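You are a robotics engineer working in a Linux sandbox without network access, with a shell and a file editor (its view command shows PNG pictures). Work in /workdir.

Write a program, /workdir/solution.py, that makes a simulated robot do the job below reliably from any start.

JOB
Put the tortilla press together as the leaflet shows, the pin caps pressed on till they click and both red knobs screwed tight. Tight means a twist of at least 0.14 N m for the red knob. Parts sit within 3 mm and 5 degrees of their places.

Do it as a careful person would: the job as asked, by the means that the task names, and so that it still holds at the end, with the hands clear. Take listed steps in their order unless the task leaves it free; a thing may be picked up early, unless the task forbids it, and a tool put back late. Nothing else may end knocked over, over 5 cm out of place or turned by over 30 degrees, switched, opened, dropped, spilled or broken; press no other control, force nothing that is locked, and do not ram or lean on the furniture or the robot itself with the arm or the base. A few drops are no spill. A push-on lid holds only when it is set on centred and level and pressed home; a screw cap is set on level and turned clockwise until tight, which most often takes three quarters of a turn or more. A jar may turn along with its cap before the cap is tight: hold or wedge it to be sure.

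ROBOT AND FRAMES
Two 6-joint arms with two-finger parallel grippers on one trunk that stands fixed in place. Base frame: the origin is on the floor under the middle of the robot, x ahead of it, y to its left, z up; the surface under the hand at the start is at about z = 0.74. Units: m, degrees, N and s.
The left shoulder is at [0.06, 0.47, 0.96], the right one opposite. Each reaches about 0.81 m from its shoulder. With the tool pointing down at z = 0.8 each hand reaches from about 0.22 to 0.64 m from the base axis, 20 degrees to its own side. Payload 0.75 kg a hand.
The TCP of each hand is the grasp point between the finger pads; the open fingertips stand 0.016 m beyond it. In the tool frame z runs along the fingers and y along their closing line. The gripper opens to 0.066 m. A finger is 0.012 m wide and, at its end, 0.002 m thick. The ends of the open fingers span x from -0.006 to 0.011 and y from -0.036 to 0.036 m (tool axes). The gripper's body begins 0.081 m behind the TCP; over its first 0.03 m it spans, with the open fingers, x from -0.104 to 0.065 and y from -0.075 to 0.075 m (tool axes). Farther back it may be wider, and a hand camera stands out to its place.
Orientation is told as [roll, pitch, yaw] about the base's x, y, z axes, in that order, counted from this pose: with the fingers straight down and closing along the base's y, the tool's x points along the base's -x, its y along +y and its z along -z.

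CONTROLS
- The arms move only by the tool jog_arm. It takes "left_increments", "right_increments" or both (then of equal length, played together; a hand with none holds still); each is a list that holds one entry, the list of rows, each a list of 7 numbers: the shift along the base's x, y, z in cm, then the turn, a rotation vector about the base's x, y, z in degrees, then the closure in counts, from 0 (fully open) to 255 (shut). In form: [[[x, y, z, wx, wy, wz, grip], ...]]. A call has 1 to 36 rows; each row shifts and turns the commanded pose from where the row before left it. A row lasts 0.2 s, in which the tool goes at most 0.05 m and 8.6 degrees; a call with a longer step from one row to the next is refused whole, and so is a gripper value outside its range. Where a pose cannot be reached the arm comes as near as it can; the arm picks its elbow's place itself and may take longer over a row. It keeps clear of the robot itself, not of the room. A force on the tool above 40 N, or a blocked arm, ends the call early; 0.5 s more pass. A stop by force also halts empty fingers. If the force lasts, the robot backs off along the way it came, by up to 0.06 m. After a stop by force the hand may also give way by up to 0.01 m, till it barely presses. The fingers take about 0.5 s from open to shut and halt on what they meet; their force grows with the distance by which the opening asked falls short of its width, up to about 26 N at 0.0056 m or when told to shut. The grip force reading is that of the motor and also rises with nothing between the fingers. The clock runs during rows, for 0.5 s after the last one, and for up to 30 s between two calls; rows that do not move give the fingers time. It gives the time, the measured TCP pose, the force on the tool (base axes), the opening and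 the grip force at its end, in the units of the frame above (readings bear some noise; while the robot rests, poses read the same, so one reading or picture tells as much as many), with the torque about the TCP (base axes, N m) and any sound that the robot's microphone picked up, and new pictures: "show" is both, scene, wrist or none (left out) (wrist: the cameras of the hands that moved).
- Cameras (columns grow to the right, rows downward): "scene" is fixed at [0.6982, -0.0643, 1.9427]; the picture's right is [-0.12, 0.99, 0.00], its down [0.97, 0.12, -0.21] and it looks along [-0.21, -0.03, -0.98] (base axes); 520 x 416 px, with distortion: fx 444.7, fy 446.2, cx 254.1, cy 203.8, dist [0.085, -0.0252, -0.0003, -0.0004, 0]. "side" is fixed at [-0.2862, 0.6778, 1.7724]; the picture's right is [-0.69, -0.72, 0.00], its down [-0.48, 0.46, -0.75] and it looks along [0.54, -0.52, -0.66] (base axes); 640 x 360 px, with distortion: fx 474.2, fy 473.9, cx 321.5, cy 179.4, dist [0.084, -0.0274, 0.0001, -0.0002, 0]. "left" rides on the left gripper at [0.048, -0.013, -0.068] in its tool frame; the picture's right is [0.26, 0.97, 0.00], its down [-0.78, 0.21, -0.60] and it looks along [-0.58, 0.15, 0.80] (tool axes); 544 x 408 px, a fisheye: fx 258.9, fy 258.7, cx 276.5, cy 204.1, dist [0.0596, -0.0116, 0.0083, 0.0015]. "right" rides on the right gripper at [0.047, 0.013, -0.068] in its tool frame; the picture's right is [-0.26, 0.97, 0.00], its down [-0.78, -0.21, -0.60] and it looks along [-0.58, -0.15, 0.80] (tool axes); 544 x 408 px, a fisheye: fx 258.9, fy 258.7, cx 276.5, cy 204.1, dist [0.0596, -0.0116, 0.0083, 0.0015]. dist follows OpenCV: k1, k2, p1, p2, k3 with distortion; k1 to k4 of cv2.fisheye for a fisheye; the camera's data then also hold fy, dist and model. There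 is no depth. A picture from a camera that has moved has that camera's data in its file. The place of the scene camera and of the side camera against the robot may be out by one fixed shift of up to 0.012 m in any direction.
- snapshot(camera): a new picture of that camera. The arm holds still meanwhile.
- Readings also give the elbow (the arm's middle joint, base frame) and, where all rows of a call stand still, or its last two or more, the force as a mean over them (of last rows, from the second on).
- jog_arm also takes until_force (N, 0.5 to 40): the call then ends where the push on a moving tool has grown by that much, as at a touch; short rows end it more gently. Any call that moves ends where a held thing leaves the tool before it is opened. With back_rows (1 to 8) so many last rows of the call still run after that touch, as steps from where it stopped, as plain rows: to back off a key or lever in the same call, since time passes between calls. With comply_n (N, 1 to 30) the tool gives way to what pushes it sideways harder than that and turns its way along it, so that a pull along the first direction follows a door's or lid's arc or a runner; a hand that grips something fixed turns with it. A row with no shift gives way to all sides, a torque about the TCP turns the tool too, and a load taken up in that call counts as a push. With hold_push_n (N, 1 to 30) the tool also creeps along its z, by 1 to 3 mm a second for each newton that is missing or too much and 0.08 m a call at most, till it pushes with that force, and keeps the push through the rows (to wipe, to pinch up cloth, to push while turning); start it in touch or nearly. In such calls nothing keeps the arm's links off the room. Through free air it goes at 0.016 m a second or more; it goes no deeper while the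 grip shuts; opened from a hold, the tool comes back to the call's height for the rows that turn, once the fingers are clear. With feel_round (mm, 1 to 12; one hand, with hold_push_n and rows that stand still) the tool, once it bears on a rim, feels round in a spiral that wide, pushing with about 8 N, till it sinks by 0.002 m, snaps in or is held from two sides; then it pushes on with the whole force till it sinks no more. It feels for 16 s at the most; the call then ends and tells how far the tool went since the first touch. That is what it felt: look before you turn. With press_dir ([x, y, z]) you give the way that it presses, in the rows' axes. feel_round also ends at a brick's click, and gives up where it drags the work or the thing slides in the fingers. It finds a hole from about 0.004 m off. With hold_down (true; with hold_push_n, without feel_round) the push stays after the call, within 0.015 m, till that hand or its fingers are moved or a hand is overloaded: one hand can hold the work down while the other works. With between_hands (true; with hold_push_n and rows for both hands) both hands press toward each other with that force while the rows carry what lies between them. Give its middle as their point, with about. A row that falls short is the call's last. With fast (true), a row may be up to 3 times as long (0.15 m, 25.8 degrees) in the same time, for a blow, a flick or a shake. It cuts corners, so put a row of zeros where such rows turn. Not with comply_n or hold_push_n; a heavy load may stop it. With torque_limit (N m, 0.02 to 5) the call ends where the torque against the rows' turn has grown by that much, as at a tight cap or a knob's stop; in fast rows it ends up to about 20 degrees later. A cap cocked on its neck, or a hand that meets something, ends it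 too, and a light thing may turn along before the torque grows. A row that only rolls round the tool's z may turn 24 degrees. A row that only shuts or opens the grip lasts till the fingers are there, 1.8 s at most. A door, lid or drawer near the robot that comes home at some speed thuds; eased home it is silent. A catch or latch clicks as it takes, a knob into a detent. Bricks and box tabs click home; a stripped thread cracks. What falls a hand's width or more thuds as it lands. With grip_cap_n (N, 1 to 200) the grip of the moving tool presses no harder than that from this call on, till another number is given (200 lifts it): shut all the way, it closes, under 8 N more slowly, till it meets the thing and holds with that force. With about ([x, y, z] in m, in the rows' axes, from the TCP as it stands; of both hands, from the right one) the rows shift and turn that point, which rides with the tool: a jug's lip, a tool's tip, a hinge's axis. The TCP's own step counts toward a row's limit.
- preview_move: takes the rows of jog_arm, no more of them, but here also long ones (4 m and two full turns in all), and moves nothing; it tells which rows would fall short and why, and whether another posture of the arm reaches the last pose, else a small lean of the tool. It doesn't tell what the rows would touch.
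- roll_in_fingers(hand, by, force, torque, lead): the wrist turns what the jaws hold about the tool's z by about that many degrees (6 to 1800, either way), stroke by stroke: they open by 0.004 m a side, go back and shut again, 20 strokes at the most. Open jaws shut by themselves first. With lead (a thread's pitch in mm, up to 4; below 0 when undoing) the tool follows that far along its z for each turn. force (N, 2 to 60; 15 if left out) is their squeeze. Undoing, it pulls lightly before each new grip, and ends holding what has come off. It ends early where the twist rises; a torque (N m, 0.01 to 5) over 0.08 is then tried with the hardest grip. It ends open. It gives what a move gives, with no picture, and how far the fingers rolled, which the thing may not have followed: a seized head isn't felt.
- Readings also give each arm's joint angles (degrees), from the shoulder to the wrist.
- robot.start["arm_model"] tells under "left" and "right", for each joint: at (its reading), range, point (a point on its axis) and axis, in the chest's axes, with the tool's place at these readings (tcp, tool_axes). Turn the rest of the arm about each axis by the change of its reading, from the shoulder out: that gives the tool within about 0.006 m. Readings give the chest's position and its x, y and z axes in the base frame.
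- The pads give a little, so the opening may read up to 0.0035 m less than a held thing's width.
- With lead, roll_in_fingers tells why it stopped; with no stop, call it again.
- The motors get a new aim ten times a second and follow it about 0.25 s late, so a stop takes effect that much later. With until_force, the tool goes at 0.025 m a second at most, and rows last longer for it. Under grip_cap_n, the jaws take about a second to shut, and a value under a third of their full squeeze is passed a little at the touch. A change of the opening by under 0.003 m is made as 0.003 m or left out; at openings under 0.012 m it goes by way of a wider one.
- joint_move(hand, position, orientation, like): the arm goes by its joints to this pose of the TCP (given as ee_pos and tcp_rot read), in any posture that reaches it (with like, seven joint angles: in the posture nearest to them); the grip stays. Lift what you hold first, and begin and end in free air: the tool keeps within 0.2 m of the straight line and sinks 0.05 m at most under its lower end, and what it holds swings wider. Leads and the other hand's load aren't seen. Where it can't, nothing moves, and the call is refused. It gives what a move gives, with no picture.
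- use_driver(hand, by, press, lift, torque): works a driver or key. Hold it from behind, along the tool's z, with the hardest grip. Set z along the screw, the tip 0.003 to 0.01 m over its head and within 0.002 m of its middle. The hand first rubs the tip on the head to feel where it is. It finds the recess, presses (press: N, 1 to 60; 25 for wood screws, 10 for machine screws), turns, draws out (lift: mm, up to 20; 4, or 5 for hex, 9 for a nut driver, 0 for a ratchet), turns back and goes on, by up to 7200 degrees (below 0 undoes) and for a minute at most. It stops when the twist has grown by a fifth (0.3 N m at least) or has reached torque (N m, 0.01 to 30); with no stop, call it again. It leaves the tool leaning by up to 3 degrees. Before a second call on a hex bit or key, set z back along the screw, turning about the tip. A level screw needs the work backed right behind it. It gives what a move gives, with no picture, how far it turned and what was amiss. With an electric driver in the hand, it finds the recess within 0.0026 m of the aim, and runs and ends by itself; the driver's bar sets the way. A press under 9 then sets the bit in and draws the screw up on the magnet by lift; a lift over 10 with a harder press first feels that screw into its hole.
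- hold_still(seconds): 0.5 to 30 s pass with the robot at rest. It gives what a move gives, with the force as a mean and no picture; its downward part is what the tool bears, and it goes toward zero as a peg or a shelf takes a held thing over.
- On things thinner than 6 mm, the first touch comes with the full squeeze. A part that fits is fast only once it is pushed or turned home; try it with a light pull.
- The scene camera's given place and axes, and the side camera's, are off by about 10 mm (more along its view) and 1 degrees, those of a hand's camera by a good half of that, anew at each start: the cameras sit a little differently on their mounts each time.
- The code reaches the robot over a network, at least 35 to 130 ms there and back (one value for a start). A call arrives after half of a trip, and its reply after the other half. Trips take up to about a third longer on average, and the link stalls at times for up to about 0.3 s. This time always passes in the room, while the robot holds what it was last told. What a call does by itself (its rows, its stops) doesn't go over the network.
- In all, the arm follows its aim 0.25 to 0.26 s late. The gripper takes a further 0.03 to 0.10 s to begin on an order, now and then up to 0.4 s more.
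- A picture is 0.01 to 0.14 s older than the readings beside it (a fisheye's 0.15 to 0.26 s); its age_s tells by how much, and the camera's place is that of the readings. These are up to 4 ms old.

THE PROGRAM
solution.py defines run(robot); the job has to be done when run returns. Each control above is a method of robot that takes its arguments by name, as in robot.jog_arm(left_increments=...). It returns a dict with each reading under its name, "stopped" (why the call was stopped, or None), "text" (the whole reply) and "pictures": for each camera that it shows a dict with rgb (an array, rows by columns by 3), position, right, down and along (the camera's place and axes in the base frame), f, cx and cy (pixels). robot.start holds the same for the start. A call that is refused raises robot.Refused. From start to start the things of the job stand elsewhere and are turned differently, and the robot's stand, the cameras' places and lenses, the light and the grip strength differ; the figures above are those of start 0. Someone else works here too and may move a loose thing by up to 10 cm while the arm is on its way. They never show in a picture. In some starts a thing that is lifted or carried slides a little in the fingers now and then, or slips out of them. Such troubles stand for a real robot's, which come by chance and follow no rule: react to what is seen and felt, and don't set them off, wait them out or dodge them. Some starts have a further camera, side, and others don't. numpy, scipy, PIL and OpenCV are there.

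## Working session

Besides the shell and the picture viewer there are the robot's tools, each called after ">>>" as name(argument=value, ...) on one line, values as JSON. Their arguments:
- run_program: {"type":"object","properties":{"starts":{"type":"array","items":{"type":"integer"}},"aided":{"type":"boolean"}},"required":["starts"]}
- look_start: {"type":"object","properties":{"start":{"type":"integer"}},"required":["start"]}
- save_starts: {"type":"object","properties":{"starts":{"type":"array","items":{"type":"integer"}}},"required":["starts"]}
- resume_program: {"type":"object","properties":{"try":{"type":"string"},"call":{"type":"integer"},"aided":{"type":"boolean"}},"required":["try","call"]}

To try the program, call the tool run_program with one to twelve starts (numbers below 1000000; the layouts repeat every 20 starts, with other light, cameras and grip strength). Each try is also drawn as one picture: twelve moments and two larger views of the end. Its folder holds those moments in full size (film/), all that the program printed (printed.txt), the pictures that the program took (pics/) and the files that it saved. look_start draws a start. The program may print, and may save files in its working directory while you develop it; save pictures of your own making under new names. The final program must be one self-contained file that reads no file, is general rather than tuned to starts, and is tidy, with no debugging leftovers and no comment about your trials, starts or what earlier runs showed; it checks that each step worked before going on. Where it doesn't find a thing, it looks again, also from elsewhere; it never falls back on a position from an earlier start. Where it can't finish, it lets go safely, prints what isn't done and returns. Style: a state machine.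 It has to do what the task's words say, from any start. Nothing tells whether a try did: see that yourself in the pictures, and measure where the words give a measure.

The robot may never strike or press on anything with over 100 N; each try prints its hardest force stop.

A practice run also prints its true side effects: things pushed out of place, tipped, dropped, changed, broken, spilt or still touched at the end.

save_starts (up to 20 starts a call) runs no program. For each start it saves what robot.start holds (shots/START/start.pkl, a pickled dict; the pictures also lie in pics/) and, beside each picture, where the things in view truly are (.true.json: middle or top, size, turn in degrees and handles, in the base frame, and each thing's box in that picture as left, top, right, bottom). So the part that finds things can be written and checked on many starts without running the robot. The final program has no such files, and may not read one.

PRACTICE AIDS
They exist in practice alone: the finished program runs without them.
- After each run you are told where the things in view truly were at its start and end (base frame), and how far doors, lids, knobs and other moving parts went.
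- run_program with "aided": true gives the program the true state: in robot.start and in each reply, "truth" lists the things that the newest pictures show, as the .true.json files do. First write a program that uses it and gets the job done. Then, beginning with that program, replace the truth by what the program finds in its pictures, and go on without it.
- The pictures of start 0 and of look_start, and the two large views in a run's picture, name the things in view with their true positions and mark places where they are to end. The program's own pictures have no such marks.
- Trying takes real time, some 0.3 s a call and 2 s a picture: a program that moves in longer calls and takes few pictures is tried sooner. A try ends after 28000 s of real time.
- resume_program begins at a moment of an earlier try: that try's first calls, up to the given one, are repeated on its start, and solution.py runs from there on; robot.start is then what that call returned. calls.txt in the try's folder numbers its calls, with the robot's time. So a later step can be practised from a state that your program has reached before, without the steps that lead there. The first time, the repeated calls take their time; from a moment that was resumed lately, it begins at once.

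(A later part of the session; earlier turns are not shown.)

```bash
cd /workdir && cat src/g_plan.py
```

```text
# ---------------------------------------------------------------- planning

NEVER = 1000.0
PLATE_MIDDLE = np.array([0.008, 0, 0.015])
LOOSE = ("plate", "lever", "tall", "short", "pin", "knob", "cap")


class Grasp:
    """A way to hold a part: the tool's pose in the part's frame. Only some are fit for mounting the part."""

    def __init__(self, point, closing, lean, width, cost, mounts=True, tilt=0):
        z = turn(closing, lean) @ -Z
        R = turn(X, tilt) @ np.c_[np.cross(closing, z), closing, z]
        self.point, self.width, self.cost, self.mounts = np.array(point) / 1000, width / 1000, cost, mounts
        self.tool = frame(self.point - R @ CONTACT, R)


def both_ways(*values):
    return sorted({*values, *(-v for v in values)})


def upright_grasps(*heights):
    """The last ones are for an upright that has fallen over, and keep the fingertips off the table."""
    holds = ((X, 30, 0), (Y, 20, 3))
    return [Grasp((0, 0, height), closing, lean, width, cost + 1.5 * k + (lean / 30) ** 2, abs(lean) < 50)
            for closing, width, cost in holds for k, height in enumerate(heights) for lean in both_ways(0, 15, 25, 35, 45, 55, 65)
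            ] + [Grasp(Z * heights[0] + 4 * np.sign(lean) * np.cross(closing, Z), closing, lean, width, 6, False)
                 for closing, width, _ in holds for lean in both_ways(45, 55, 65)]


def bar_grasps(point, mounts=True):
    return [Grasp(point, Y * s, lean, 30, (lean / 22) ** 2 + 3 * (not mounts), mounts)
            for s in (1, -1) for lean in both_ways(0, 10, 20, 30, 40)]


def drag_grasps(places, height, tilts=(0, 10, 20)):
    """Along a bar that stays on the table; the hand may also tilt across it, to reach farther."""
    return [Grasp((x, 0, height + 4 * (abs(tilt) > 20)), Y * s, lean, 31 + abs(tilt) / 7, (lean / 25) ** 2 + abs(tilt) / 4, False, tilt)
            for x in places for s in (1, -1) for lean in both_ways(0, 20, 40) for tilt in both_ways(*tilts)]


def axial_grasps(point, toward):
    """For parts that are pushed home along their x axis: the hand leans that way."""
    return [Grasp(point, Y * s, -toward * lean * s, 22, ((lean - 32) / 12) ** 2 if lean > 22 else 1, lean > 22)
            for s in (1, -1) for lean in (-45, -20, 0, 15, 26, 32, 39, 48)]


def knob_grasps():
    """The last ones are for a knob that lies on its side or stands on its head."""
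    return ([Grasp((-2, 0, 22), Y, 0, 34, 0)]
            + [Grasp((lean / 40, 0, 22 + abs(lean) / 14), Y, lean, 34, (lean / 22) ** 2, False) for lean in both_ways(18, 35, 43, 48, 51)]
            + [Grasp((0, 0, 20), Y, lean, 34, 3, False) for lean in both_ways(80, 132, 138, 144)])


GRASPS = {
    "tall": upright_grasps(62, 88), "short": upright_grasps(57),
    "plate": bar_grasps((7, 0, 30)), "lever": bar_grasps((1, 0, 14)) + bar_grasps((1, 0, 22), False),
    "pin": axial_grasps((-2, 0, 0), 1),
    "cap": axial_grasps((3, 0, 0), -1) + [Grasp((-3, 0, 0), Y * s, -lean * s, 22, 3, False) for s in (1, -1) for lean in (45, 55)],
    "knob": knob_grasps(),
}
DRAG_GRASPS = {
    "base": [Grasp((x, 0, 26), Y * s, lean, 40, (lean / 15) ** 2) for x in (118, -118) for s in (1, -1) for lean in both_ways(0, 15, 25)],
    "plate": drag_grasps((-45, 9, 65), 34),
    "lever": drag_grasps((-110, -60, 0, 60, 100), 17, (0, 10, 20, 29)),
}
DRAG_FORCES = {"base": 6.0, "plate": 3.5, "lever": 0.5}
ALIKE = {kind: np.array([frame(R=turn(axis, 360 * k / count)) for k in range(count)]) for kind, axis, count in (
    ("tall", Z, 2), ("short", Z, 2), ("plate", Z, 1), ("lever", Z, 1), ("pin", X, 24), ("cap", X, 8), ("knob", Z, 30))}


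def backed(T, distance):
    """Tool poses drawn back, half along the fingers and half upward."""
    T = np.array(T)
    T[..., :3, 3] += unit(Z - T[..., :3, 2]) * distance
    return T


def lifted(T, height):
    T = np.array(T)
    T[..., 2, 3] += height
    return T


def strain(chain, q):
    """How awkward postures are."""
    margin = chain.margin(q)
    return np.where(margin < -4, NEVER, (np.maximum(20 - margin, 0) / 10) ** 2 + 4 * np.maximum(-margin, 0))


def crowding(gap, least=0.001):
    return np.where(gap < least, NEVER, np.maximum(0.012 - gap, 0) * 200)


class Station:
    """Where a part is taken or put: `ways` holds, for each variant, the part's poses from its rest to free air.
    `costs` tells for each side, grasp and variant how well it suits. The heavy plate may load a shoulder with
    `most_moment` at the most. The fingers close about level, unless the part is to be `tipped` over."""

    def __init__(self, world, kind, ways, extra=0.0, cost=0.0, sides=SIDES, most_moment=np.inf, tipped=False):
        self.world, self.kind, self.ways, self.cost, self.tipped, self.checked = world, kind, ways, cost, tipped, False
        tools = ways[None] @ np.array([g.tool for g in GRASPS[kind]])[:, None, None]
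        tools = np.concatenate([backed(tools[:, :, :1], 0.05), tools], 2)
        slant = np.abs(tools[:, :, 1, 2, 1]) * (not tipped)
        level = slant < 0.3
        self.costs, self.q = np.full((2,) + level.shape, NEVER), np.zeros((2,) + tools.shape[:3] + (6,))
        for k, side in enumerate(SIDES):
            if side in sides:
                chain = world.chains[side]
                self.q[k, level] = chain.solve(tools[level])
                smooth = np.abs(np.diff(self.q[k], axis=2)).max((2, 3)) < 1.0
                cost = strain(chain, self.q[k]).max(2) + extra + 10 * slant
                if kind == "plate":
                    moment = chain.moment(self.q[k, :, :, 1], np.array([[apply(inv(g.tool), PLATE_MIDDLE)] for g in GRASPS[kind]]))
                    cost += np.where(moment > most_moment, NEVER, 5 * np.maximum(moment - 15, 0))
                self.costs[k] = np.where(level & smooth, cost, NEVER)

    @classmethod
    def resting(cls, world, kind, T, skews=(0,), **options):
        """A free-standing part. With skews, it may also be taken askew, and may turn as the fingers shut."""
        middle = apply(T, SHAPES[kind].bound[:3])
        poses = np.vstack([turned(T, Z, skew, middle) @ ALIKE[kind] for skew in skews])
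        extra = np.repeat(np.abs(skews) * 0.3, len(ALIKE[kind]))
        return cls(world, kind, np.stack([poses, lifted(poses, 0.03)], 1), extra, **options)

    def check(self, ignore):
        """Add what the surroundings cost."""
        for k, side in enumerate(SIDES):
            obstacles = Obstacles(self.world, side, ignore, other_arm=False)
            for g, grasp in enumerate(GRASPS[self.kind]):
                live = self.costs[k, g] < NEVER
                if live.any():
                    q = self.q[k, g, live]
                    gap = obstacles.of_arm(q.reshape(-1, 6), grasp.width + 0.016).reshape(len(q), -1)
                    self.costs[k, g, live] += crowding(gap.min(1))
        self.checked = True
        return self

    def mounting(self):
        """What it costs each side and grasp to mount the part here."""
        return self.costs.min(2) + [g.cost if g.mounts or self.tipped else NEVER for g in GRASPS[self.kind]]


class Carry:
    """One trip of a part in a hand: how it is taken, and to which poses it is brought."""

    def __init__(self, part, side, grasp, taken, way, mounts, cost):
        self.part, self.side, self.grasp, self.taken = part, side, grasp, taken
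        self.way, self.mounts, self.cost = way, mounts, cost


class Drag:
    """A part's slide over the table through some poses, with the loose parts that are in the way."""

    def __init__(self, part, side, grasp, poses, blockers, cost):
        self.part, self.side, self.grasp, self.poses, self.blockers, self.cost = part, side, grasp, poses, blockers, cost


class Planner:
    """Plans how parts get to their seats, by way of free places on the table where one grasp won't do.
    `reserved` is room to be kept free; `whim` is how freely it strays from the best grasp."""

    def __init__(self, world):
        self.world, self.rng = world, world.rng
        self.reserved, self.whim, self.most_moment = [], 0.2, 16.0

    def free_places(self, part, nearby=False, count=140):
        """Places on the table for a part. A fallen knob may have to be laid on its side before it can be stood up."""
        world, rests = self.world, RESTS[part.kind][:1 + bool(part.kind == "knob" and part.pose()[2, 2] < 0.9)]
        xy = self.rng.uniform((0.22, -0.56), (0.66, 0.56), (900, 2))
        xy[::3] = self.rng.uniform((0.22, -0.2), (0.5, 0.2), (300, 2))
        yaws = self.rng.uniform(0, 360, len(xy))
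        if nearby:
            xy = part.pose()[:2, 3] + self.rng.normal(size=xy.shape) * 0.11
            yaws = heading(part.pose()[:3, 0]) + self.rng.normal(size=len(xy)) * 40
        poses = np.array([flat(x, y, yaw) @ rest for (x, y), yaw, rest in zip(xy, yaws, itertools.cycle(rests))])
        points = carried(poses, part.shape.points[::max(1, len(part.shape.points) // 60)])
        gap = Obstacles(world, "left", [part], other_arm=False).of_points(points, table=False)
        room = Obstacles(world, "left", world.parts, False, self.reserved).of_points(points, table=False)
        good = np.flatnonzero((gap > 0.022) & (room > 0.008) & (points[..., 1].max(1) < 0.58))[:count * len(rests)]
        fees = (0.05 - gap) * 200 + (0.05 - room) * 80 + self.rng.uniform(0, 0.5, len(gap))
        fees += 30 if part.kind in ("pin", "plate") else 6 + 20 * (poses[:, 2, 2] < rests[0][2, 2] - 0.1)
        return [Station.resting(world, part.kind, poses[i], cost=fees[i], most_moment=self.most_moment) for i in good]

    def tipping(self, lever):
        """Where a lever that lies on a wrong side can be set on a long edge, rolled toward the right side."""
        places, shape = sorted(self.free_places(lever), key=lambda p: p.cost)[:60], lever.shape
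        rolls = [lying(23, X, degrees) @ frame(-Z * shape.height) for degrees in both_ways(35 if shape.roll % 90 else 57)
                 if degrees * (shape.roll - 180) >= 0]
        ways = np.array([place.ways[0] @ roll for place in places for roll in rolls])
        return Station(self.world, "lever", ways, np.repeat([p.cost for p in places], len(rolls)), tipped=True).check([lever])

    def carry(self, part, seat, ignore=(), aside=False):
        """The next trip toward the seat, or None. With `aside` the part is only to be put out of the way."""
        kind, ignore = part.kind, [part, *ignore]
        grasps, square = GRASPS[kind], len(ALIKE[kind])
        skews = (0, *both_ways(12, 22, 34, 45)) if kind in ("tall", "short") and part.pose()[2, 2] > 0.9 else (0,)
        origin = Station.resting(self.world, kind, part.pose(), skews, most_moment=self.most_moment).check(ignore)
        holding, mounting = np.array([g.cost for g in grasps]), seat.mounting() + self.rng.uniform(0, self.whim, len(grasps))
        direct = origin.costs[:, :, :square].min(2) + mounting + NEVER * aside
        places = self.free_places(part) if direct.min() > 9 and origin.costs.min() < NEVER else []
        chain, cost = [], direct.min()
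        choice = np.unravel_index(np.argmin(direct), direct.shape)
        while places:
            trip = self.by_way_of(places, origin.costs.min(2), holding, mounting, aside)
            unchecked = [p for p in trip[1] if not p.checked]
            if trip[0] >= cost:
                break
            if not unchecked:
                cost, chain, choice = trip
                break
            for place in unchecked:
                place.check(ignore)
        note("carry", kind, "cost %.1f" % cost, "direct %.1f" % direct.min(), choice, [p.ways[0, 0, :2, 3] for p in chain])  #D
        if cost >= NEVER:
            return None
        goal, variant = chain[0] if chain else seat, np.argmin(origin.costs[choice][:None if chain else square])
        return Carry(part, SIDES[choice[0]], grasps[choice[1]], inv(part.pose()) @ origin.ways[variant, 0],
                     goal.ways[np.argmin(goal.costs[choice])], not chain, cost)

    def hold(self, part, sides):
        """The best way to take hold of a part that is in its seat: (side, grasp, turn of the part)."""
        grasps, station = GRASPS[part.kind], Station.resting(self.world, part.kind, part.pose(), sides=sides).check([part])
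        costs = station.mounting() + self.rng.uniform(0, self.whim, len(grasps))
        choice = np.unravel_index(np.argmin(costs), costs.shape)
        if costs[choice] >= NEVER:
            raise Trouble(f"no hand can get at the {part.kind}")
        return SIDES[choice[0]], grasps[choice[1]], inv(part.pose()) @ station.ways[np.argmin(station.costs[choice]), 0]

    def way_down(self, arm):
        """The poses by which a hand can put what it holds on a free place."""
        choice = SIDES.index(arm.side), GRASPS[arm.held.kind].index(arm.grasp)
        places = sorted(self.free_places(arm.held), key=lambda p: p.cost + p.costs[choice].min())
        for place in places[:25]:
            place.check([arm.held])
        place = min(places[:25], key=lambda p: p.cost + p.costs[choice].min(), default=None)
        if place is None or place.costs[choice].min() >= NEVER:
            raise Trouble(f"there is no place to put the {arm.held.kind} down")
        return place.ways[np.argmin(place.costs[choice])]

    def haul(self, part, seat):
        """A drag to a free place from which the part can be taken to the seat, or None."""
        places = self.free_places(part, nearby=True) + self.free_places(part)
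        goals = [(p.ways[0, 0], p.cost + (p.costs.min(2) + seat.mounting()).min() + 20 * norm((p.ways[0, 0] - part.pose())[:3, 3]))
                 for p in places]
        goals = [goal for goal in sorted(goals, key=lambda goal: goal[1])[:25] if goal[1] < NEVER]
        return self.drag(part, goals, 1200) if goals else None

    @staticmethod
    def by_way_of(places, taking, holding, mounting, aside):
        """The cheapest way over one or two of the places: (cost, places, first side and grasp)."""
        at = np.array([p.costs.min(2).ravel() for p in places])
        fees, hold = np.array([p.cost for p in places]), np.tile(holding, 2) * 0.5
        last = fees + np.minimum((at + mounting.ravel()).min(1), 60 if aside else NEVER)
        onward = at + hold + last[:, None]
        second = fees + (at + onward.min(0)).min(1)
        first = at + hold + np.minimum(last, second)[:, None] + taking.ravel()
        p, g = np.unravel_index(np.argmin(first), first.shape)
        chain = [places[p]]
        if second[p] < last[p]:
            chain.append(places[np.argmin(onward[:, np.argmin(at[p] + onward.min(0))])])
        return first[p, g], chain, np.unravel_index(g, taking.shape)

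    def loose_parts(self):
        return [p for p in self.world.parts if p.known and p.kind in LOOSE and p.parent is None]

    def gap(self, part, poses, shape):
        """How near a shape comes to a part in any of these poses."""
        return Obstacles(self.world, "left", (), False, only=part).of_points(carried(poses, shape.points), table=False).min()

    def drag(self, part, goals, tries=600):
        """The best way found to slide a part to one of the (pose, cost) goals, or None."""
        world, start, u = self.world, part.pose(), np.linspace(0, 1, 13)
        others, options = [p for p in self.loose_parts() if p is not part], []
        holds = [(side, grasp) for side, chain in world.chains.items() for grasp in DRAG_GRASPS[part.kind]
                 if chain.margin(chain.solve(np.array([start @ grasp.tool, backed(start @ grasp.tool, 0.055)]))).min() > 0]
        for _ in range(tries * bool(holds)):
            (goal, fee), (side, grasp) = goals[self.rng.integers(len(goals))], holds[self.rng.integers(len(holds))]
            a, b = apply(start, grasp.point), apply(goal, grasp.point)
            bulge = self.rng.normal(size=3) * (0.2, 0.2, 0) * norm(b - a)
            held = a + u[:, None] * (b - a) + (4 * u * (1 - u))[:, None] * bulge
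            swing = wrap(heading(goal[:3, 0]) - heading(start[:3, 0])) * (u + self.rng.uniform(-0.8, 0.8) * u * (1 - u))
            poses = np.tile(np.eye(4), (len(u), 1, 1))
            poses[:, :3, :3] = spin(2, np.radians(swing)) @ start[:3, :3]
            poses[:, :3, 3] = held - poses[:, :3, :3] @ grasp.point
            fee += grasp.cost + 12 * twisting(poses, grasp.point, part.shape.bound[3]) + abs(swing[-1]) / 45
            q = world.chains[side].solve(np.vstack([backed(poses[:1] @ grasp.tool, 0.05), poses @ grasp.tool]))
            cost = fee + strain(world.chains[side], q).max()
            if cost < NEVER and np.abs(np.diff(q, axis=0)).max() < 1:
                options.append((cost, side, grasp, poses, q))
        best = None
        note("drag options", part.kind, len(goals), len(holds), len(options))  #D
        for cost, side, grasp, poses, q in sorted(options, key=lambda o: o[0])[:120]:
            if best and cost > best.cost:
                break
            rim = carried(poses, part.shape.P[part.shape.rank < 220 / len(part.shape.P)])

            def gaps(obstacles):
                return np.minimum(obstacles.of_points(rim, table=False), obstacles.of_arm(q[1:], grasp.width + 0.01, table=False))

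            fixed = gaps(Obstacles(world, side, [part, *others], other_arm=False))
            if fixed.min() > min(0.012, fixed[0] - 0.001):
                near = [(p, gaps(Obstacles(world, side, other_arm=False, only=p))) for p in others]
                blockers = [p for p, gap in near if gap.min() < min(0.016, max(gap[0] - 0.001, 0.005))]
                cost += 100 * max(0.04 - fixed[3:].min(), 0) + sum(9 if p.shape.bound[3] > 0.1 else 3 for p in blockers)
                if not best or cost < best.cost:
                    best = Drag(part, side, grasp, poses, blockers, cost)
        return best

    def viewpoint(self, arm, targets, toward=None, distance=0.17, extra=()):
        """A pose from which the hand's camera sees these points, if possible from the direction `toward`:
        (cost, pose)."""
        world, count, targets = self.world, 500, np.atleast_2d(targets)
        tools = np.array([frame(R=tool_axes(*angles)) for angles in self.rng.uniform((-180, -20, -25), (180, 60, 25), (count, 3))])
        sight = tools[:, :3, :3] @ unit(np.array([-0.3, 0.08 * arm.sign, 1]))
        far = distance * self.rng.uniform(0.85, 1.2, count) * np.where(np.arange(count) % 3, 1, 1.7)
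        eyes = targets.mean(0) - sight * far[:, None]
        tools[:, :3, 3] = eyes - tools[:, :3, :3] @ world.cameras[arm.side].local[:3, 3]
        q = arm.chain.solve(tools)
        cost = 0.5 * strain(arm.chain, q) + 4 * far / distance + 0.4 * np.abs(q - arm.posture()).max(1)
        if toward is not None:
            cost += 8 * (1 + sight @ unit(toward))
        order = [k for k in np.argsort(cost)[:80] if cost[k] < 100]
        if not order:
            return NEVER, None
        obstacles = Obstacles(world, arm.side, extra=extra)
        gaps = obstacles.of_arm(q[order], arm.opening, arm.load())
        for k, gap in zip(order, gaps):
            view = frame(-eyes[k])
            rays = targets - eyes[k]
            hits = cast_all([(s, view @ T) for s, T in obstacles.solids], unit(rays))[0]
            cost[k] += NEVER * (gap < 0.022) + 10 * np.mean(hits < norm(rays, axis=1) - 0.012)
        k = min(order, key=lambda k: cost[k])
        return cost[k], tools[k]


def twisting(poses, point, radius):
    """The hardest twist on the fingers while a flat thing slides along these poses, as a share of its worst."""
    shift = np.diff(poses[:, :2, 3], axis=0)
    swing = np.diff(np.unwrap(np.arctan2(poses[:, 1, 0], poses[:, 0, 0]))) * radius
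    arm = (poses[:-1, :3, :3] @ point)[:, :2] / radius
    moment = swing - (arm[:, 0] * shift[:, 1] - arm[:, 1] * shift[:, 0])
    return np.max(np.abs(moment) / (np.hypot(norm(shift, axis=1), swing) + 1e-6))
```

```bash
cd /workdir && cat src/h_skills.py
```

```text
# ---------------------------------------------------------------- looking, taking and putting

SURVEY = ((0.34, 0.16, 0.95, -45, 10), (0.48, 0.21, 0.95, -90, 20), (0.33, 0.13, 0.97, 20, 0),
          (0.45, 0.30, 0.98, 0, 22), (0.30, 0.38, 0.95, -15, -12), (0.42, 0.36, 0.96, -55, 5))


def swung(T, a, b, centre):
    """T turned about `centre` the shortest way that takes the direction a to b."""
    axis = np.cross(a, b)
    return turned(T, unit(axis), math.degrees(math.atan2(norm(axis), a @ b)), centre)


class Skills:
    """What the hands can do with loose parts."""

    def __init__(self, robot):
        self.rig = Rig(robot)
        self.world, self.arms = self.rig.world, self.rig.arms
        self.planner, self.base = Planner(self.world), self.world.of_kind("base")[0]

    def other(self, arm):
        return self.arms[SIDES[arm.side == "left"]]

    def park(self):
        """Bring both hands home; one that is hemmed in, or was held up last, waits for the other."""
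        turns = sorted(self.arms.values(), key=lambda arm: arm in self.rig.stuck)
        for arm in turns * 2:
            if arm.error(arm.home) > 0.03:
                arm.try_travel(arm.home, FULL_OPENING)
        for arm in turns:
            arm.park()

    def look(self, *cameras):
        """Take pictures and follow all parts in them. Returns the parts that were seen, and what they sit on."""
        seen, world = set(), self.world

        def turn_in_line(part):
            return part.parent in world.hands.values(), part.kind in ("plate", "lever") and part.parent is not None

        for picture in self.rig.shoot(*cameras):
            before = dev_before(world)  #D
            fits = world.observe(picture, sorted(world.parts[1:], key=turn_in_line))
            seen |= {p for part, edges in fits.items() if edges.taken for p in (part, part.parent)}
            dev_overlay(world, picture, fits, before)  #D
        return seen

    def sweep(self, jitter=0.0):
        """Pictures of the whole table from both hands."""
        pictures = []
        for place in SURVEY:
            x, y, z, yaw, lean = place + self.world.rng.uniform(-1, 1, 5) * (0.02, 0.01, 0, 25, 4) * jitter
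            goals = {arm: frame((x, y * arm.sign, z), tool_axes(yaw * arm.sign, lean)) for arm in self.arms.values()}
            self.rig.play({arm: arm.rows(arm.between(arm.posture(), arm.solve(T))) for arm, T in goals.items()})
            pictures += self.rig.shoot(*SIDES)
        return pictures

    def watch(self, targets, toward=None, arms=None, distance=0.17, extra=()):
        """Bring a free hand's camera to where it sees these points. Returns the arm, or None."""
        for _ in range(3):
            options = [(*self.planner.viewpoint(arm, targets, toward, distance, extra), arm) for arm in arms or self.arms.values()]
            cost, T, arm = min(options, key=lambda option: option[0])
            note("watch", arm.side, "%.1f" % cost)  #D
            if cost < NEVER and arm.try_travel(T):
                return arm
        return None

    def sight(self, arm, part):
        """Look at a part with this hand's camera, to be sure where it is."""
        for _ in range(2):
            if part in self.look(arm.side):
                return
            if part.doubt >= 2:
                break
        part.doubt, part.known = max(part.doubt, 2), part.parent is not None or part is self.base
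        raise Trouble(f"the {part.kind} isn't where it was")

    def reach_for(self, arm, part, grasp, taken=np.eye(4), spare=0.018, widest=0.0):
        """Bring the open fingers round a part, and shut them. Tells whether they lie flat on it; if they don't,
        they may still stand as far apart as `widest`."""
        direction = part.pose()[:3, 0]

        def target():
            if part.pose()[:3, 0] @ direction < 0:
                raise Trouble(f"the {part.kind} lies the other way round")
            return part.pose() @ taken @ grasp.tool

        arm.travel(backed(target(), 0.055), grasp.width + spare)
        self.sight(arm, part)
        arm.line(backed(target(), 0.022))
        self.sight(arm, part)
        arm.settle(backed(target(), 0.022), 0.002)
        arm.line(target(), 0.008)
        arm.settle(target(), 0.0012, tries=2)
        arm.grip(0.0)
        note("gripped", part.kind, "%.1f" % (arm.width() * 1000), "force", self.rig.reply[arm.side + "_gripper_force"])  #D
        square = -0.0055 < arm.width() - grasp.width < 0.003
        if not square and not 0.015 < arm.width() < widest:
            self.let_go(arm, grasp.width + spare)
            self.world.loosen(part, TABLE_PLAY)
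            raise Trouble(f"the {part.kind} wasn't gripped squarely")
        return square

    def grab(self, arm, part, grasp, taken):
        """Take hold of a part; from now on it is followed in the hand's frame."""
        askew = min(angle(taken, alike) for alike in ALIKE[part.kind]) > 5
        widest = 0.039 if askew else 0.043 * (part.shape in LEVERS[1:])
        square = self.reach_for(arm, part, grasp, taken, 0.028 if widest else 0.018, widest)
        local = inv(arm.pose()) @ part.pose()
        if square:
            local = local @ taken
            local = swung(local, local[:3, :3] @ grasp.tool[:3, 1], Y, apply(local, grasp.point))
        local = shifted(local, -Y * apply(local, grasp.point)[1])
        cover = self.in_fingers(part, local, (3 if askew else 1.2, 0.6, 1.0), (0.8, 1.5, 1.2))
        spin_about_upright = np.r_[0, 0, 0, local[:3, 2]] * math.radians(8 * askew)
        self.world.put(part, arm.node, local, cover + np.outer(spin_about_upright, spin_about_upright),
                       self.in_fingers(part, local, (3, 0.2, 3), (1, 6, 1)))
        arm.held, arm.grasp, arm.least_width = part, grasp, min(arm.width() - 0.006, 0.016)

    def pick_up(self, arm, part, grasp, taken):
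        self.grab(arm, part, grasp, taken)
        arm.unsettle(part.shape.bound[3] * 4)
        start = arm.pose()
        arm.line(lifted(start, 0.03))
        self.check_hold(arm)
        if arm.pose()[2, 3] < start[2, 3] + 0.012:
            self.planner.most_moment -= 0.7 * (part.kind == "plate")
            arm.restart(arm.aim)
            raise Trouble(f"the {arm.side} hand can't lift the {part.kind} there")

    @staticmethod
    def in_fingers(part, local, mm, degrees):
        cover = about(CONTACT, local[:3, 3], sigmas(mm, degrees))
        if part.kind in ("knob", "pin"):
            axis = np.r_[0, 0, 0, local[:3, 2 if part.kind == "knob" else 0]]
            keep = np.eye(6) - np.outer(axis, axis)
            cover = keep @ cover @ keep
        return cover

    def check_hold(self, arm):
        if arm.width() < arm.least_width:
            raise Trouble(f"the {arm.held.kind} slipped out of the {arm.side} hand")

    def bring(self, arm, T):
        """Carry the held part to the pose T. It may slide in the fingers on the way."""
        arm.travel(T @ inv(arm.held.local))
        self.check_hold(arm)
        self.world.loosen(arm.held, self.in_fingers(arm.held, arm.held.local, (0.6, 0.1, 0.6), (0.2, 1.2, 0.2)))

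    def align(self, arm, goal, cameras, needed, tolerance, point=np.zeros(3), slack=np.zeros(3), tries=4):
        """Look and correct until a point of the held part is where the pose goal() puts it. The `needed` parts have
        to be seen."""
        part, missing = arm.held, set(needed)
        for attempt in range(tries):
            missing -= self.look(*cameras)
            if any(p.doubt >= 2 for p in missing):
                break
            T, spot = goal() @ inv(part.local), apply(part.local, point)
            error = arm.error(T, spot, slack)
            note("align", part.kind, attempt, "%.1f" % (error * 1000), twist_to(arm.pose(), T) * np.r_[[1000] * 3, [57.3] * 3], [p.kind for p in missing])  #D
            if error > tolerance:
                arm.line(T)
                arm.settle(T, tolerance, spot, slack)
            if error < 3 * tolerance and not missing:
                return
        if missing:
            raise Trouble("can't make out the " + " and the ".join(p.kind for p in missing))

    def let_go(self, arm, opening, force=np.zeros(3)):
        arm.relax(force)
        arm.grip(min(opening, FULL_OPENING))
        arm.line(backed(arm.pose(), 0.05), strict=False)

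    def release(self, arm, parent, local, sigma, play=TABLE_PLAY, force=np.zeros(3)):
        """Open the hand, leaving the held part at this pose in the parent's frame."""
        part = arm.held
        arm.unsettle(part.shape.bound[3] * 4)
        self.world.put(part, parent, local, sigma, play)
        arm.held = None
        self.let_go(arm, max(arm.grasp.width, arm.width()) + 0.016, force)
        return part

    def put_down(self, arm, way):
        """Put the held part on the table; it stays turned as it lies in the fingers."""
        self.bring(arm, way[-1] @ arm.grasp.tool @ arm.held.local)

        def place():
            T = way[0] @ arm.grasp.tool @ arm.held.local
            return turned(way[0], Z, heading(T[:3, 0]) - heading(way[0][:3, 0]), way[0][:3, 3])

        self.align(arm, lambda: lifted(place(), 0.012), [arm.side], [], 0.003, tries=2)
        self.stand(arm, place())

    def stand(self, arm, place):
        """Lower the held part onto the table and let go of it."""
        arm.line(lifted(place, -0.001) @ inv(arm.held.local), 0.005, free=False)
        if arm.held.pose()[2, 3] > place[2, 3] + 0.003:
            arm.push(place @ inv(arm.held.local), -Z * 2)
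        if arm.held.pose()[2, 3] > place[2, 3] + 0.006:
            arm.line(lifted(arm.pose(), 0.03), free=False)
            raise Trouble(f"the {arm.held.kind} doesn't get down to the table")
        T = shifted(place, (arm.held.pose() - place)[:3, 3] * (1, 1, 0))
        self.sight(arm, self.release(arm, None, T, sigmas((2, 2, 0.2), (0.1, 0.1, 3))))

    def tip_over(self, arm, way):
        """Set the held lever on a long edge, rolled so far that it falls on its next side as the hand draws off."""
        lever = arm.held
        self.bring(arm, way[-1])
        self.align(arm, lambda: lifted(way[0], 0.006), [arm.side], [], 0.002, tries=2)
        arm.push(lifted(way[0], -0.005) @ inv(lever.local), -Z * 2)
        arm.held, lever.known, lever.parent = None, False, None
        arm.relax()
        arm.grip(arm.width() + 0.006)
        arm.line(shifted(arm.pose(), unit(arm.pose()[:3, 2] * (-1, -1, -0.5)) * 0.035), 0.005, free=False, strict=False)
        arm.line(lifted(arm.pose(), 0.06), strict=False)

    def slide(self, drag):
        """Drag a heavy or distant part over the table."""
        arm, part, grasp, poses, force = self.arms[drag.side], drag.part, drag.grasp, drag.poses, DRAG_FORCES[drag.part.kind]
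        self.reach_for(arm, part, grasp, spare=0.010, widest=grasp.width)
        hold = inv(part.pose()) @ arm.pose()
        offset = twist_to(poses[0], part.pose()) * (1, 1, 0, 0, 0, 1)
        stops = [arm.solve(nudged(T, offset * u) @ hold) for T, u in zip(poses, np.linspace(1, 0, len(poses)))]
        count = math.ceil(max(np.sum(norm(np.diff(poses[:, :3, 3], axis=0), axis=1)) / 0.008, angle(poses[0], poses[-1]) / 2.5)) + 4
        path = np.array([np.interp(eased(count), np.linspace(0, 1, len(stops)), q) for q in np.transpose(stops)]).T
        pulls = unit(np.gradient(arm.chain.pose(path)[:, :3, 3], axis=0)) * force * ramp(np.arange(count), -1, 3)[:, None]
        try:
            self.rig.play({arm: [row for q, pull in zip(path, pulls) for row in arm.rows([q], pull)]}, free=False)
        finally:
            T = arm.pose() @ inv(hold)
            self.world.put(part, None, flat(T[0, 3], T[1, 3], heading(T[:3, 0])),
                           about(T[:3, :3] @ grasp.point, 0, sigmas((5, 5, 0.2), (0.05, 0.05, 8))))
        self.let_go(arm, grasp.width + 0.010)
        self.sight(arm, part)
```

```bash
cd /workdir && cat src/i_mount.py
```

```text
# ---------------------------------------------------------------- mounting the parts

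# For each kind: the shift from which it is brought in, how far out it is just clear of its seat, how far out it can be
# left and still stay (all in mm), and the standard deviations (mm, degrees) by which it can move in its seat.
FITS = {
    "short": ((41, 0, 0), 40, 45, (4, 0.3, 0.2), (0.4, 0.5, 1)),
    "tall": ((-41, 0, 0), 40, 45, (4, 0.3, 0.2), (0.4, 0.5, 1)),
    "plate": ((0, 0, 57), 35.5, 6, (3, 3, 0.2), (0.1, 0.1, 1.5)),
    "lever": ((0, 0, 40), 35.5, 6, (3, 3, 0.2), (0.1, 0.1, 1.5)),
    "pin": ((0, -93, 0), 93, 25, (2, 4, 0.4), (0.4, 0.01, 0.6)),
    "cap": ((0, 22, 0), 15.5, 7, (2, 3, 0.4), (0.4, 5, 0.6)),
    "knob": ((0, 0, 20), 13, 8, (0.3, 0.3, 2), (0.3, 0.3, 0.01)),
}
# For each kind: how far from its place it is aimed, and the steps by which the aim is varied (mm).
AIMS = {
    "short": ((0, 0, 0),), "tall": ((0, 0, 0),), "plate": ((0, 0.4, 0), Y * 0.8), "lever": ((0, 0.4, 0), Y * 0.8),
    "pin": ((0, 0, 0), X, Z), "cap": ((0, 0, 0.7), Z, X), "knob": ((0, 0, 0), X, Y),
}
THREAD_PITCH, THREAD_TURNS = 0.001, 6
TIGHT = 0.25


class Seat:
    """Where a part of some kind belongs: its pose in the host's frame. `lead` is the point of the part that has to
    find its way in, and `needs` are the seats that it is joined to. It is `fast` once its part is pinned or tight."""

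    def __init__(self, name, kind, host, place, yaw=0, lead=(0, 0, 0), sides=SIDES, needs=()):
        self.name, self.kind, self.host, self.sides, self.needs = name, kind, host, sides, needs
        self.local, self.lead = frame(np.array(place) / 1000, turn(Z, yaw)), np.array(lead) / 1000
        entry, mouth, stays, *play = FITS[kind]
        self.outward, self.play = unit(np.array(entry)), sigmas(*play)
        self.depth, self.mouth, self.stays = norm(entry) / 1000, mouth / 1000, stays / 1000
        self.part, self.done, self.inspected, self.fast, self.misses = None, False, False, False, 0

    def pose(self, out=0.0, host=None):
        """The part's pose when it is `out` metres from home."""
        return (self.host.pose() if host is None else host) @ shifted(self.local, self.outward * out)

    def inward(self):
        return -self.host.pose()[:3, :3] @ self.outward

    def offset(self, part, point=np.zeros(3)):
        """How far a point of the part is from its place, in the host's frame."""
        return apply(inv(self.host.pose()) @ part.pose(), point) - apply(self.local, point)

    def out(self, part):
        return self.offset(part) @ self.outward

    def aside(self, part):
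        return norm(self.offset(part) - self.out(part) * self.outward)

    def holds(self, part):
        """Whether a part is so far in this seat that it will stay."""
        return (self.kind == part.kind and -0.008 < self.out(part) < self.stays and self.aside(part) < 0.005
                and angle(self.home(part), part.pose()) < 15)

    def astray(self, point):
        """How far a point of the mounted part has slid from its place."""
        return norm(self.offset(self.part, point)[:2])

    def host_risen(self):
        """How far the plate or lever that this seat is on stands above its place here."""
        return self.needs[0].offset(self.host, self.local[:3, 3])[2]

    def home(self, part):
        """The seated pose that is turned most like the part."""
        poses = self.pose() @ ALIKE[self.kind]
        return poses[np.argmax(np.einsum("nij,ij->n", poses[:, :3, :3], part.pose()[:3, :3]))]

    def aim(self):
        """How far from its place the part is aimed, in the host's frame. A pin or a cap is aimed at what it has to meet,
        as that stands; after each miss a part is aimed a little to another side."""
        bias, *across = (np.array(v) / 1000 for v in AIMS[self.kind])
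        tries = [np.zeros(3)] + [side * size for size in (1, -1, 2, -2) for side in across]
        met = np.mean([seat.offset(seat.part, seat.lead)[0] for seat in self.needs]) if self.kind in ("pin", "cap") else 0.0
        return bias + tries[self.misses % len(tries)] + X * np.clip(met, -0.004, 0.004)

    def goal(self, part, out, rise=0.0):
        """The pose to which the part is steered when it is to be `out` metres from home."""
        return shifted(self.home(part), self.host.pose()[:3, :3] @ (self.outward * out + self.aim()) + Z * rise)

    def tool(self, part, out, rise=0.0):
        """The pose of the hand that holds the part there."""
        return self.goal(part, out, rise) @ inv(part.local)

    def station(self, world, host=None):
        home, entry = (self.pose(out, host) @ ALIKE[self.kind] for out in (0.003, self.depth))
        return Station(world, self.kind, np.stack([home, entry, lifted(entry, 0.025)], 1), sides=self.sides)


class Fitter(Skills):
    """How each kind of part is mounted. Each fit_ method begins with the part in a hand, before its seat or partly
    in it, ends with the hand open and drawn back, and tells whether the part is home."""

    def post_watcher(self, arm, seat):
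        """Have the other hand's camera watch the held part's way in. Returns the cameras to use."""
        part, base = arm.held, self.base.pose()
        poses = [seat.goal(part, out) for out in (seat.depth + 0.01, seat.depth / 2, 0.0)]
        tools = [T @ inv(part.local) for T in poses]
        room = [(part.shape, T) for T in poses]
        room += [solid for T in (*tools, backed(tools[-1], 0.05)) for solid in self.world.arm_shapes(arm.side, T)]
        targets = [apply(poses[0], seat.lead), apply(poses[1], seat.lead), apply(poses[0], seat.lead * 0.6)]
        toward = (targets[0] - base[:3, 3]) @ base[:3, 0] * base[:3, 0] + Z * 0.08
        if part.kind == "knob":
            room += [(PALM, seat.tool(part, 0.0) @ frame(R=turn(Z, a))) for a in range(0, 360, 45)]
            toward = Z * 0.3 - Y * arm.sign
        return SIDES if self.watch(targets, toward, [self.other(arm)], extra=room) else [arm.side]

    def line_up(self, arm, seat, cameras, rise=0.0, tolerance=0.001):
        """Bring the held part to where its way in begins, unless it is in already."""
        part = arm.held
        if seat.part is not part:
            self.align(arm, lambda: seat.goal(part, seat.depth + 0.004, 0.008), cameras, [part, seat.host], 0.003, tries=2)
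            if seat.depth > seat.mouth + 0.01:
                self.align(arm, lambda: seat.goal(part, seat.mouth + 0.009), cameras, [part], 0.002, seat.lead, tries=1)
            self.align(arm, lambda: seat.goal(part, seat.mouth, rise), cameras, [part], tolerance, seat.lead, seat.inward())

    def feed(self, arm, seat, cameras, until, forces, step, rise=0.0, free_till=np.inf):
        """Push the held part along its way in till it is `until` from home; where it sticks, push harder, from the
        first of the two forces up to the second. It touches nothing while it is farther out than `free_till`."""
        part, trim, (force, most), stalls = arm.held, np.zeros(3), forces, 0
        while seat.out(part) > until + 0.0007 and force <= most and stalls < 2:
            out = seat.out(part)
            T = shifted(seat.tool(part, max(out - step, until - 0.0005), rise), seat.host.pose()[:3, :3] @ trim)
            if out - step > free_till:
                arm.line(T, 0.004)
            else:
                arm.push(T, seat.inward() * force, apply(part.local, seat.lead))
                drift = (seat.offset(part, seat.lead) - seat.aim() - Z * rise) * (part.kind == "pin", 0, 1)
                trim = np.clip(trim - 0.6 * drift, -0.0012, 0.0012)
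                self.world.loosen(self.base, sigmas((0.7, 0.7, 0), (0, 0, 0.2)))
            self.check_hold(arm)
            self.look(*cameras)
            note("feed %.1f" % force, dev_pose(seat, part), self.base.pose()[:2, 3] * 1000)  #D
            if out - seat.out(part) < 0.35 * min(step, out - until + 0.002):
                force, free_till, stalls = force + 0.5, np.inf, stalls + (seat.out(part) < until + 0.002)

    def set_down(self, arm, seat, out, force):
        """Lower the held part till it is `out` above its seat or sinks no more."""
        part = arm.held
        for extra in (0, 1.5, 3):
            before = seat.out(part)
            arm.push(seat.tool(part, out), -Z * (force + extra))
            note("down", dev_pose(seat, part))  #D
            if seat.out(part) < out + 0.0008 or extra and before - seat.out(part) < 0.0002:
                break

    def seated_pose(self, seat, part):
        """The held part's pose in the host's frame, as far as the seat leaves it free to differ from home."""
        offset = twist_to(seat.home(part), part.pose()).reshape(2, 3) @ seat.host.pose()[:3, :3]
        return nudged(seat.local, offset.ravel() * (seat.play > sigmas(1, 1.2)))

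    def leave(self, arm, seat, force=0.0):
        """Let go of the held part in its seat, still pushing it home with this force."""
        part, seat.part, seat.misses = arm.held, arm.held, 0
        self.release(arm, seat.host, self.seated_pose(seat, part), seat.play * 0.5 + sigmas(0.2, 0), seat.play, seat.inward() * force)
        self.sight(arm, part)
        note("left", part.kind, dev_pose(seat, part))  #D

    def draw_out(self, arm, seat):
        """Draw the held part back out of its seat. Tells whether it came free, rather than taking the base along."""
        while seat.out(arm.held) < seat.depth:
            before, way = seat.out(arm.held), -seat.inward() * 0.015
            arm.line(shifted(arm.pose(), way), 0.005, free=False)
            self.world.loosen(self.base, np.outer(*[np.r_[way * (1, 1, 0), 0, 0, 0] / 3] * 2) + np.diag(sigmas((1, 1, 0), (0, 0, 1)) ** 2))
            self.look(arm.side, "scene")
            if seat.out(arm.held) < before + 0.004:
                return not seat.holds(arm.held)
        return True

    def touch_down(self, arm, seat):
        """Stand the held upright on the table before its slot: that tells its height better than the pictures do."""
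        part, T, heights = arm.held, seat.tool(arm.held, seat.mouth, -0.002), []
        for force in (2.5, 3.5, 4.5):
            arm.push(T, -Z * force)
            heights.append(arm.pose()[2, 3])
            note("touch", force, dev_pose(seat, part))  #D
            if len(heights) > 1 and heights[-2] - heights[-1] < 0.0003:
                break
        self.world.stands_level(part, self.base)
        arm.push(seat.tool(part, seat.mouth, 0.0008), np.zeros(3))

    def fit_upright(self, arm, seat):
        part = arm.held
        self.line_up(arm, seat, [arm.side], rise=0.003)
        if seat.part is not part:
            self.touch_down(arm, seat)
        self.feed(arm, seat, [arm.side], 0.0, (0.8, 2.9), 0.004, 0.0008)
        self.leave(arm, seat, 0.7)
        return seat.out(part) < 0.0015

    def pass_gate(self, arm, seat, cameras):
        """Lower the held bar's end between the tops of its uprights. If it lands on one, it tips in the fingers."""
        part = arm.held
        for attempt in range(7):
            arm.line(seat.tool(part, seat.mouth - 0.009), 0.004, free=False)
            self.world.loosen(part, self.in_fingers(part, part.local, (0.2, 0.1, 0.2), (0.1, 1.5, 0.1)))
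            self.look(*cameras)
            note("gate", dev_pose(seat, part))  #D
            if seat.offset(part, seat.lead)[2] < seat.mouth - 0.005:
                return
            arm.line(seat.tool(part, seat.mouth + 0.002), 0.004, free=False)
            seat.misses += attempt > 0
            self.align(arm, lambda: seat.goal(part, seat.mouth), cameras, [part], 0.0007, seat.lead, Z)
        raise Trouble(f"the {seat.name} doesn't go between its uprights")

    def fit_bar(self, arm, seat):
        """The plate or the lever: lowered between two uprights so that its hole lines up with theirs."""
        part, cameras = arm.held, self.post_watcher(arm, seat)
        self.line_up(arm, seat, cameras, tolerance=0.0007)
        if seat.part is not part:
            self.pass_gate(arm, seat, cameras)
            arm.line(seat.tool(part, 0.015), 0.004, free=False)
            self.look(*cameras)
            note("lower", dev_pose(seat, part))  #D
        self.align(arm, lambda: seat.goal(part, 0.004), cameras, [part], 0.0009, seat.lead, Z)
        if seat.offset(part, seat.lead)[2] > 0.009 or angle(seat.home(part), part.pose()) > 3:
            raise Trouble(f"the {seat.name} is caught on its way down")
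        self.set_down(arm, seat, 0.0, 1.5)
        self.leave(arm, seat)
        self.look(*cameras)
        note("left", part.kind, dev_pose(seat, part))  #D
        return (seat.astray(seat.lead) < 0.0018 and seat.astray(np.zeros(3)) < 0.002
                and seat.offset(part, seat.lead)[2] < 0.0025 and angle(seat.pose(), part.pose()) < 1.5)

    def fit_pin(self, arm, seat):
        pin, cameras = arm.held, self.post_watcher(arm, seat)
        self.line_up(arm, seat, cameras)
        for most in (2, 2, 2.5, 3, 4):
            self.feed(arm, seat, cameras, 0.002, (0.5, most), 0.006, free_till=0.08)
            if seat.out(pin) < 0.008:
                break
            arm.push(seat.tool(pin, seat.out(pin) + 0.006), np.zeros(3))
            seat.misses += 1
        if seat.out(pin) > seat.stays:
            for joined in seat.needs:
                joined.inspected = False
            raise Trouble(f"the {seat.name} won't go through")
        self.leave(arm, seat, 0.7)
        return seat.out(pin) < 0.008

    def fit_cap(self, arm, seat):
        """The other hand takes the pin by its head, and the hands press toward each other till the cap clicks."""
        cap, helper, (pin_seat,) = arm.held, self.other(arm), seat.needs
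        pin = pin_seat.part
        self.grab(helper, pin, *self.planner.hold(pin, [helper.side])[1:])
        self.feed(helper, pin_seat, [helper.side], 0.0008, (0.5, 2), 0.006)
        for _ in range(3):
            self.line_up(arm, seat, SIDES, tolerance=0.0008)
            if self.press_on(arm, helper, seat):
                for joined in (seat, pin_seat, *pin_seat.needs):
                    joined.done = joined.fast = True
                self.leave(arm, seat)
                self.leave(helper, pin_seat)
                return True
            arm.line(seat.tool(cap, seat.depth), 0.005, free=False)
            seat.part, seat.misses = None, seat.misses + 1
            self.world.loosen(cap, cap.play * 0.25)
        cap.certainty = 0.0
        raise Trouble(f"the {seat.name} won't click on")

    def press_on(self, arm, helper, seat):
        """Press the held cap and the held pin together, harder and harder; a cap that bears on the pin's tip is rubbed
        over it till it slips on. Tells whether the cap is on: if no click was heard, it has to stand a pull."""
        cap, pin, (pin_seat,), along = arm.held, helper.held, seat.needs, self.base.pose()[:3, 0]
        axis, bias = seat.inward(), -0.08 * Z - 0.02 * np.sign(seat.local[0, 3]) * along
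        if seat.part is not cap:
            arm.push(seat.tool(cap, 0.009 - pin_seat.out(pin)), axis * 0.3)
        anchor, track = helper.pose(), seat.tool(cap, seat.out(cap))

        def gap():
            return seat.out(cap) + pin_seat.out(pin)

        def press(force, look=False, rub=0.0):
            closed = ((arm.pose() - track) - (helper.pose() - anchor))[:3, 3] @ axis
            self.rig.push({arm: (shifted(track, axis * closed), (bias + axis) * force + rub), helper: (anchor, (bias - axis) * force)})
            if look:
                self.world.loosen(self.base, sigmas((2.5, 2.5, 0), (0, 0, 0.8)))
                self.look(*SIDES)
            note("press %.1f" % force, dev_pose(seat, cap), dev_pose(pin_seat, pin), self.base.pose()[:2, 3] * 1000, rub)  #D

        def stands_pull():
            press(-4.0)
            held = gap() < 0.003
            press(0.0)
            return held

        if seat.part is cap and stands_pull():
            return True
        self.rig.heard, rubs = "", [side * size for size in (1.2, 2.2) for side in (-Z, Z, along, -along)]
        try:
            for force in (1.5, 3, 4.5, 6, 7.5, 9, 11, 13, 15, 17, 19, 21, 23):
                press(force, force == 7.5)
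                while force == 4.5 and gap() > 0.0075 and rubs:
                    press(force, rub=rubs.pop(0))
                if self.rig.heard or force >= 4.5 and gap() > (0.0095 if force < 7.5 else 0.0065):
                    break
        except Trouble:
            force = 0.0
            self.check_hold(arm)
            self.check_hold(helper)
        clicked = bool(self.rig.heard)
        for share in (0.65, 0.3, 0.0):
            press(force * share, not share)
        return gap() < 0.004 and (clicked or stands_pull())

    def fit_knob(self, arm, seat):
        knob, cameras = arm.held, self.post_watcher(arm, seat)
        fresh = seat.part is not knob
        self.allow_rise(seat.needs[0])
        self.line_up(arm, seat, cameras, tolerance=0.0008)
        if fresh:
            for out in (0.007, 0.004):
                self.set_down(arm, seat, out, 1.0)
            self.look(*cameras)
            note("knob", dev_pose(seat, knob))  #D
            if seat.out(knob) > seat.stays:
                seat.misses += 1
                raise Trouble(f"the {seat.name} doesn't go over its stud")
        self.world.put(knob, seat.host, self.seated_pose(seat, knob), seat.play, seat.play)
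        seat.part, arm.held = knob, None
        seat.fast = seat.fast or self.screw(arm, seat, THREAD_TURNS * 360 * fresh)
        if seat.fast:
            self.put_right(arm, seat, cameras)
        self.let_go(arm, 0.044)
        return seat.fast

    def allow_rise(self, bar):
        """The lever's free end may ride up onto the short uprights."""
        if bar.kind == "lever":
            self.world.loosen(bar.part, about(bar.lead, 0, sigmas(0, (0.3, 0.6, 0))))

    def put_right(self, arm, seat, cameras):
        """Screwing shifts the knob's host and the uprights that it is pinned to: lead them back by the knob.
        A lever that has ridden up is rocked down between the short uprights."""
        bar, inward, across = seat.needs[0], seat.needs[0].needs[0].inward(), self.base.pose()[:3, 1]
        arm.relax()
        arm.grip(0.0, most=8)
        for force in (0.5, 1.5, 2.5, 3.5, 4.5):
            for part in self.world.parts:
                if part.parent is self.base:
                    self.world.loosen(part, part.play * 0.3)
            self.world.loosen(self.base, sigmas((1, 1, 0), (0, 0, 0.3)))
            self.allow_rise(bar)
            self.look(*cameras)
            slid, risen = np.mean([upright.out(upright.part) for upright in bar.needs]), seat.host_risen()
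            way = -self.base.pose()[:3, :3] @ bar.offset(bar.part, seat.local[:3, 3]) * (1, 1, risen > 0.0016)
            way += inward * np.clip(slid, 0.0003, 0.0015)
            note("put right %.1f" % force, way * 1000, "slid %.1f risen %.1f" % (slid * 1000, risen * 1000), dev_pose(bar, bar.part), self.base.pose()[:2, 3] * 1000)  #D
            if norm(way) < 0.0011:
                return
            T = shifted(arm.pose(), way)
            for side in (1, -1) if risen > 0.0016 else ():
                arm.push(T, across * side * (1 + 0.3 * force) - Z * (1 + force))
            arm.push(T, unit(way) * force)

    def over_stud(self, arm, seat):
        """The upright pose of the hand round the knob, with the knob's host where it belongs."""
        T = swung(arm.pose(), arm.pose()[:3, 2], -Z, np.zeros(3))
        return frame(apply(seat.needs[0].pose(), seat.local[:3, 3]) + Z * (seat.out(seat.part) + 0.035), T[:3, :3])

    def stroke(self, arm, seat, opening):
        """The angles of the last joint between which the open hand can turn round the knob."""
        angles, q = np.arange(-155, 156, 5), arm.solve(self.over_stud(arm, seat))
        postures = np.c_[np.tile(q[:5], (len(angles), 1)), np.radians(angles)]
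        gaps = Obstacles(self.world, arm.side, [seat.part]).of_arm(postures, opening)
        clear = gaps >= min(0.003, np.percentile(gaps, 35))
        here = np.argmin(np.abs(angles - math.degrees(q[5])) + 1000 * ~clear)
        blocked = np.r_[-1, np.flatnonzero(~clear), len(angles)]
        first, last = angles[blocked[blocked < here].max() + 1], angles[blocked[blocked > here].min() - 1]
        if not clear[here] or last - first < 30:
            raise Trouble(f"there is no room to turn the {seat.name}")
        return first, last

    def screw(self, arm, seat, slack):
        """Turn the knob, stroke by stroke, till it is tight. It should run freely for about `slack` degrees."""
        knob, opening, turned_by, idle = seat.part, 0.041, 0.0, [0.05] * 3
        first, last = self.stroke(arm, seat, opening)
        note("stroke", first, last)  #D
        while turned_by < (THREAD_TURNS + 3) * 360:
            arm.relax()
            arm.grip(opening)
            arm.roll(arm.solve(self.over_stud(arm, seat)), first, free=True)
            arm.settle(self.over_stud(arm, seat), 0.001, tries=3)
            arm.grip(0.0, most=20)
            if arm.width() < 0.028:
                raise Trouble(f"the {seat.name} isn't between the fingers")
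            angle = first
            while angle < last:
                step = min(last - angle, 38 if turned_by < slack - 450 else 11)
                angle, turned_by = angle + step, turned_by + step
                knob.local = shifted(knob.local, -Z * min(THREAD_PITCH * step / 360, max(seat.out(knob), 0)))
                arm.roll(arm.solve(self.over_stud(arm, seat)), angle, -Z * 2)
                idle.append(arm.twist())
                if arm.twist() > np.median(idle) + 0.1 and self.tighten(arm, seat, np.median(idle)):
                    note("tight after", turned_by)  #D
                    return True
            note("stroke done", turned_by, np.round(idle[-6:], 2), (apply(inv(seat.pose()), arm.pose()[:3, 3]) * 1000).round(1))  #D
        return False

    def tighten(self, arm, seat, idle):
        """Turn on in small steps with the full grip. Tells whether the twist rose far enough."""
        arm.grip(0.0)
        twists = [arm.twist() - idle]
        while max(twists) < TIGHT and len(twists) < (9 if twists[-1] > 0.1 else 3):
            arm.roll(arm.solve(self.over_stud(arm, seat)), math.degrees(arm.posture()[5]) + 3 + 7 * twists[-1], -Z * 2)
            twists.append(arm.twist() - idle)
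        note("tighten", np.round(twists, 2), "idle %.2f" % idle)  #D
        return max(twists) > 0.8 * TIGHT
```

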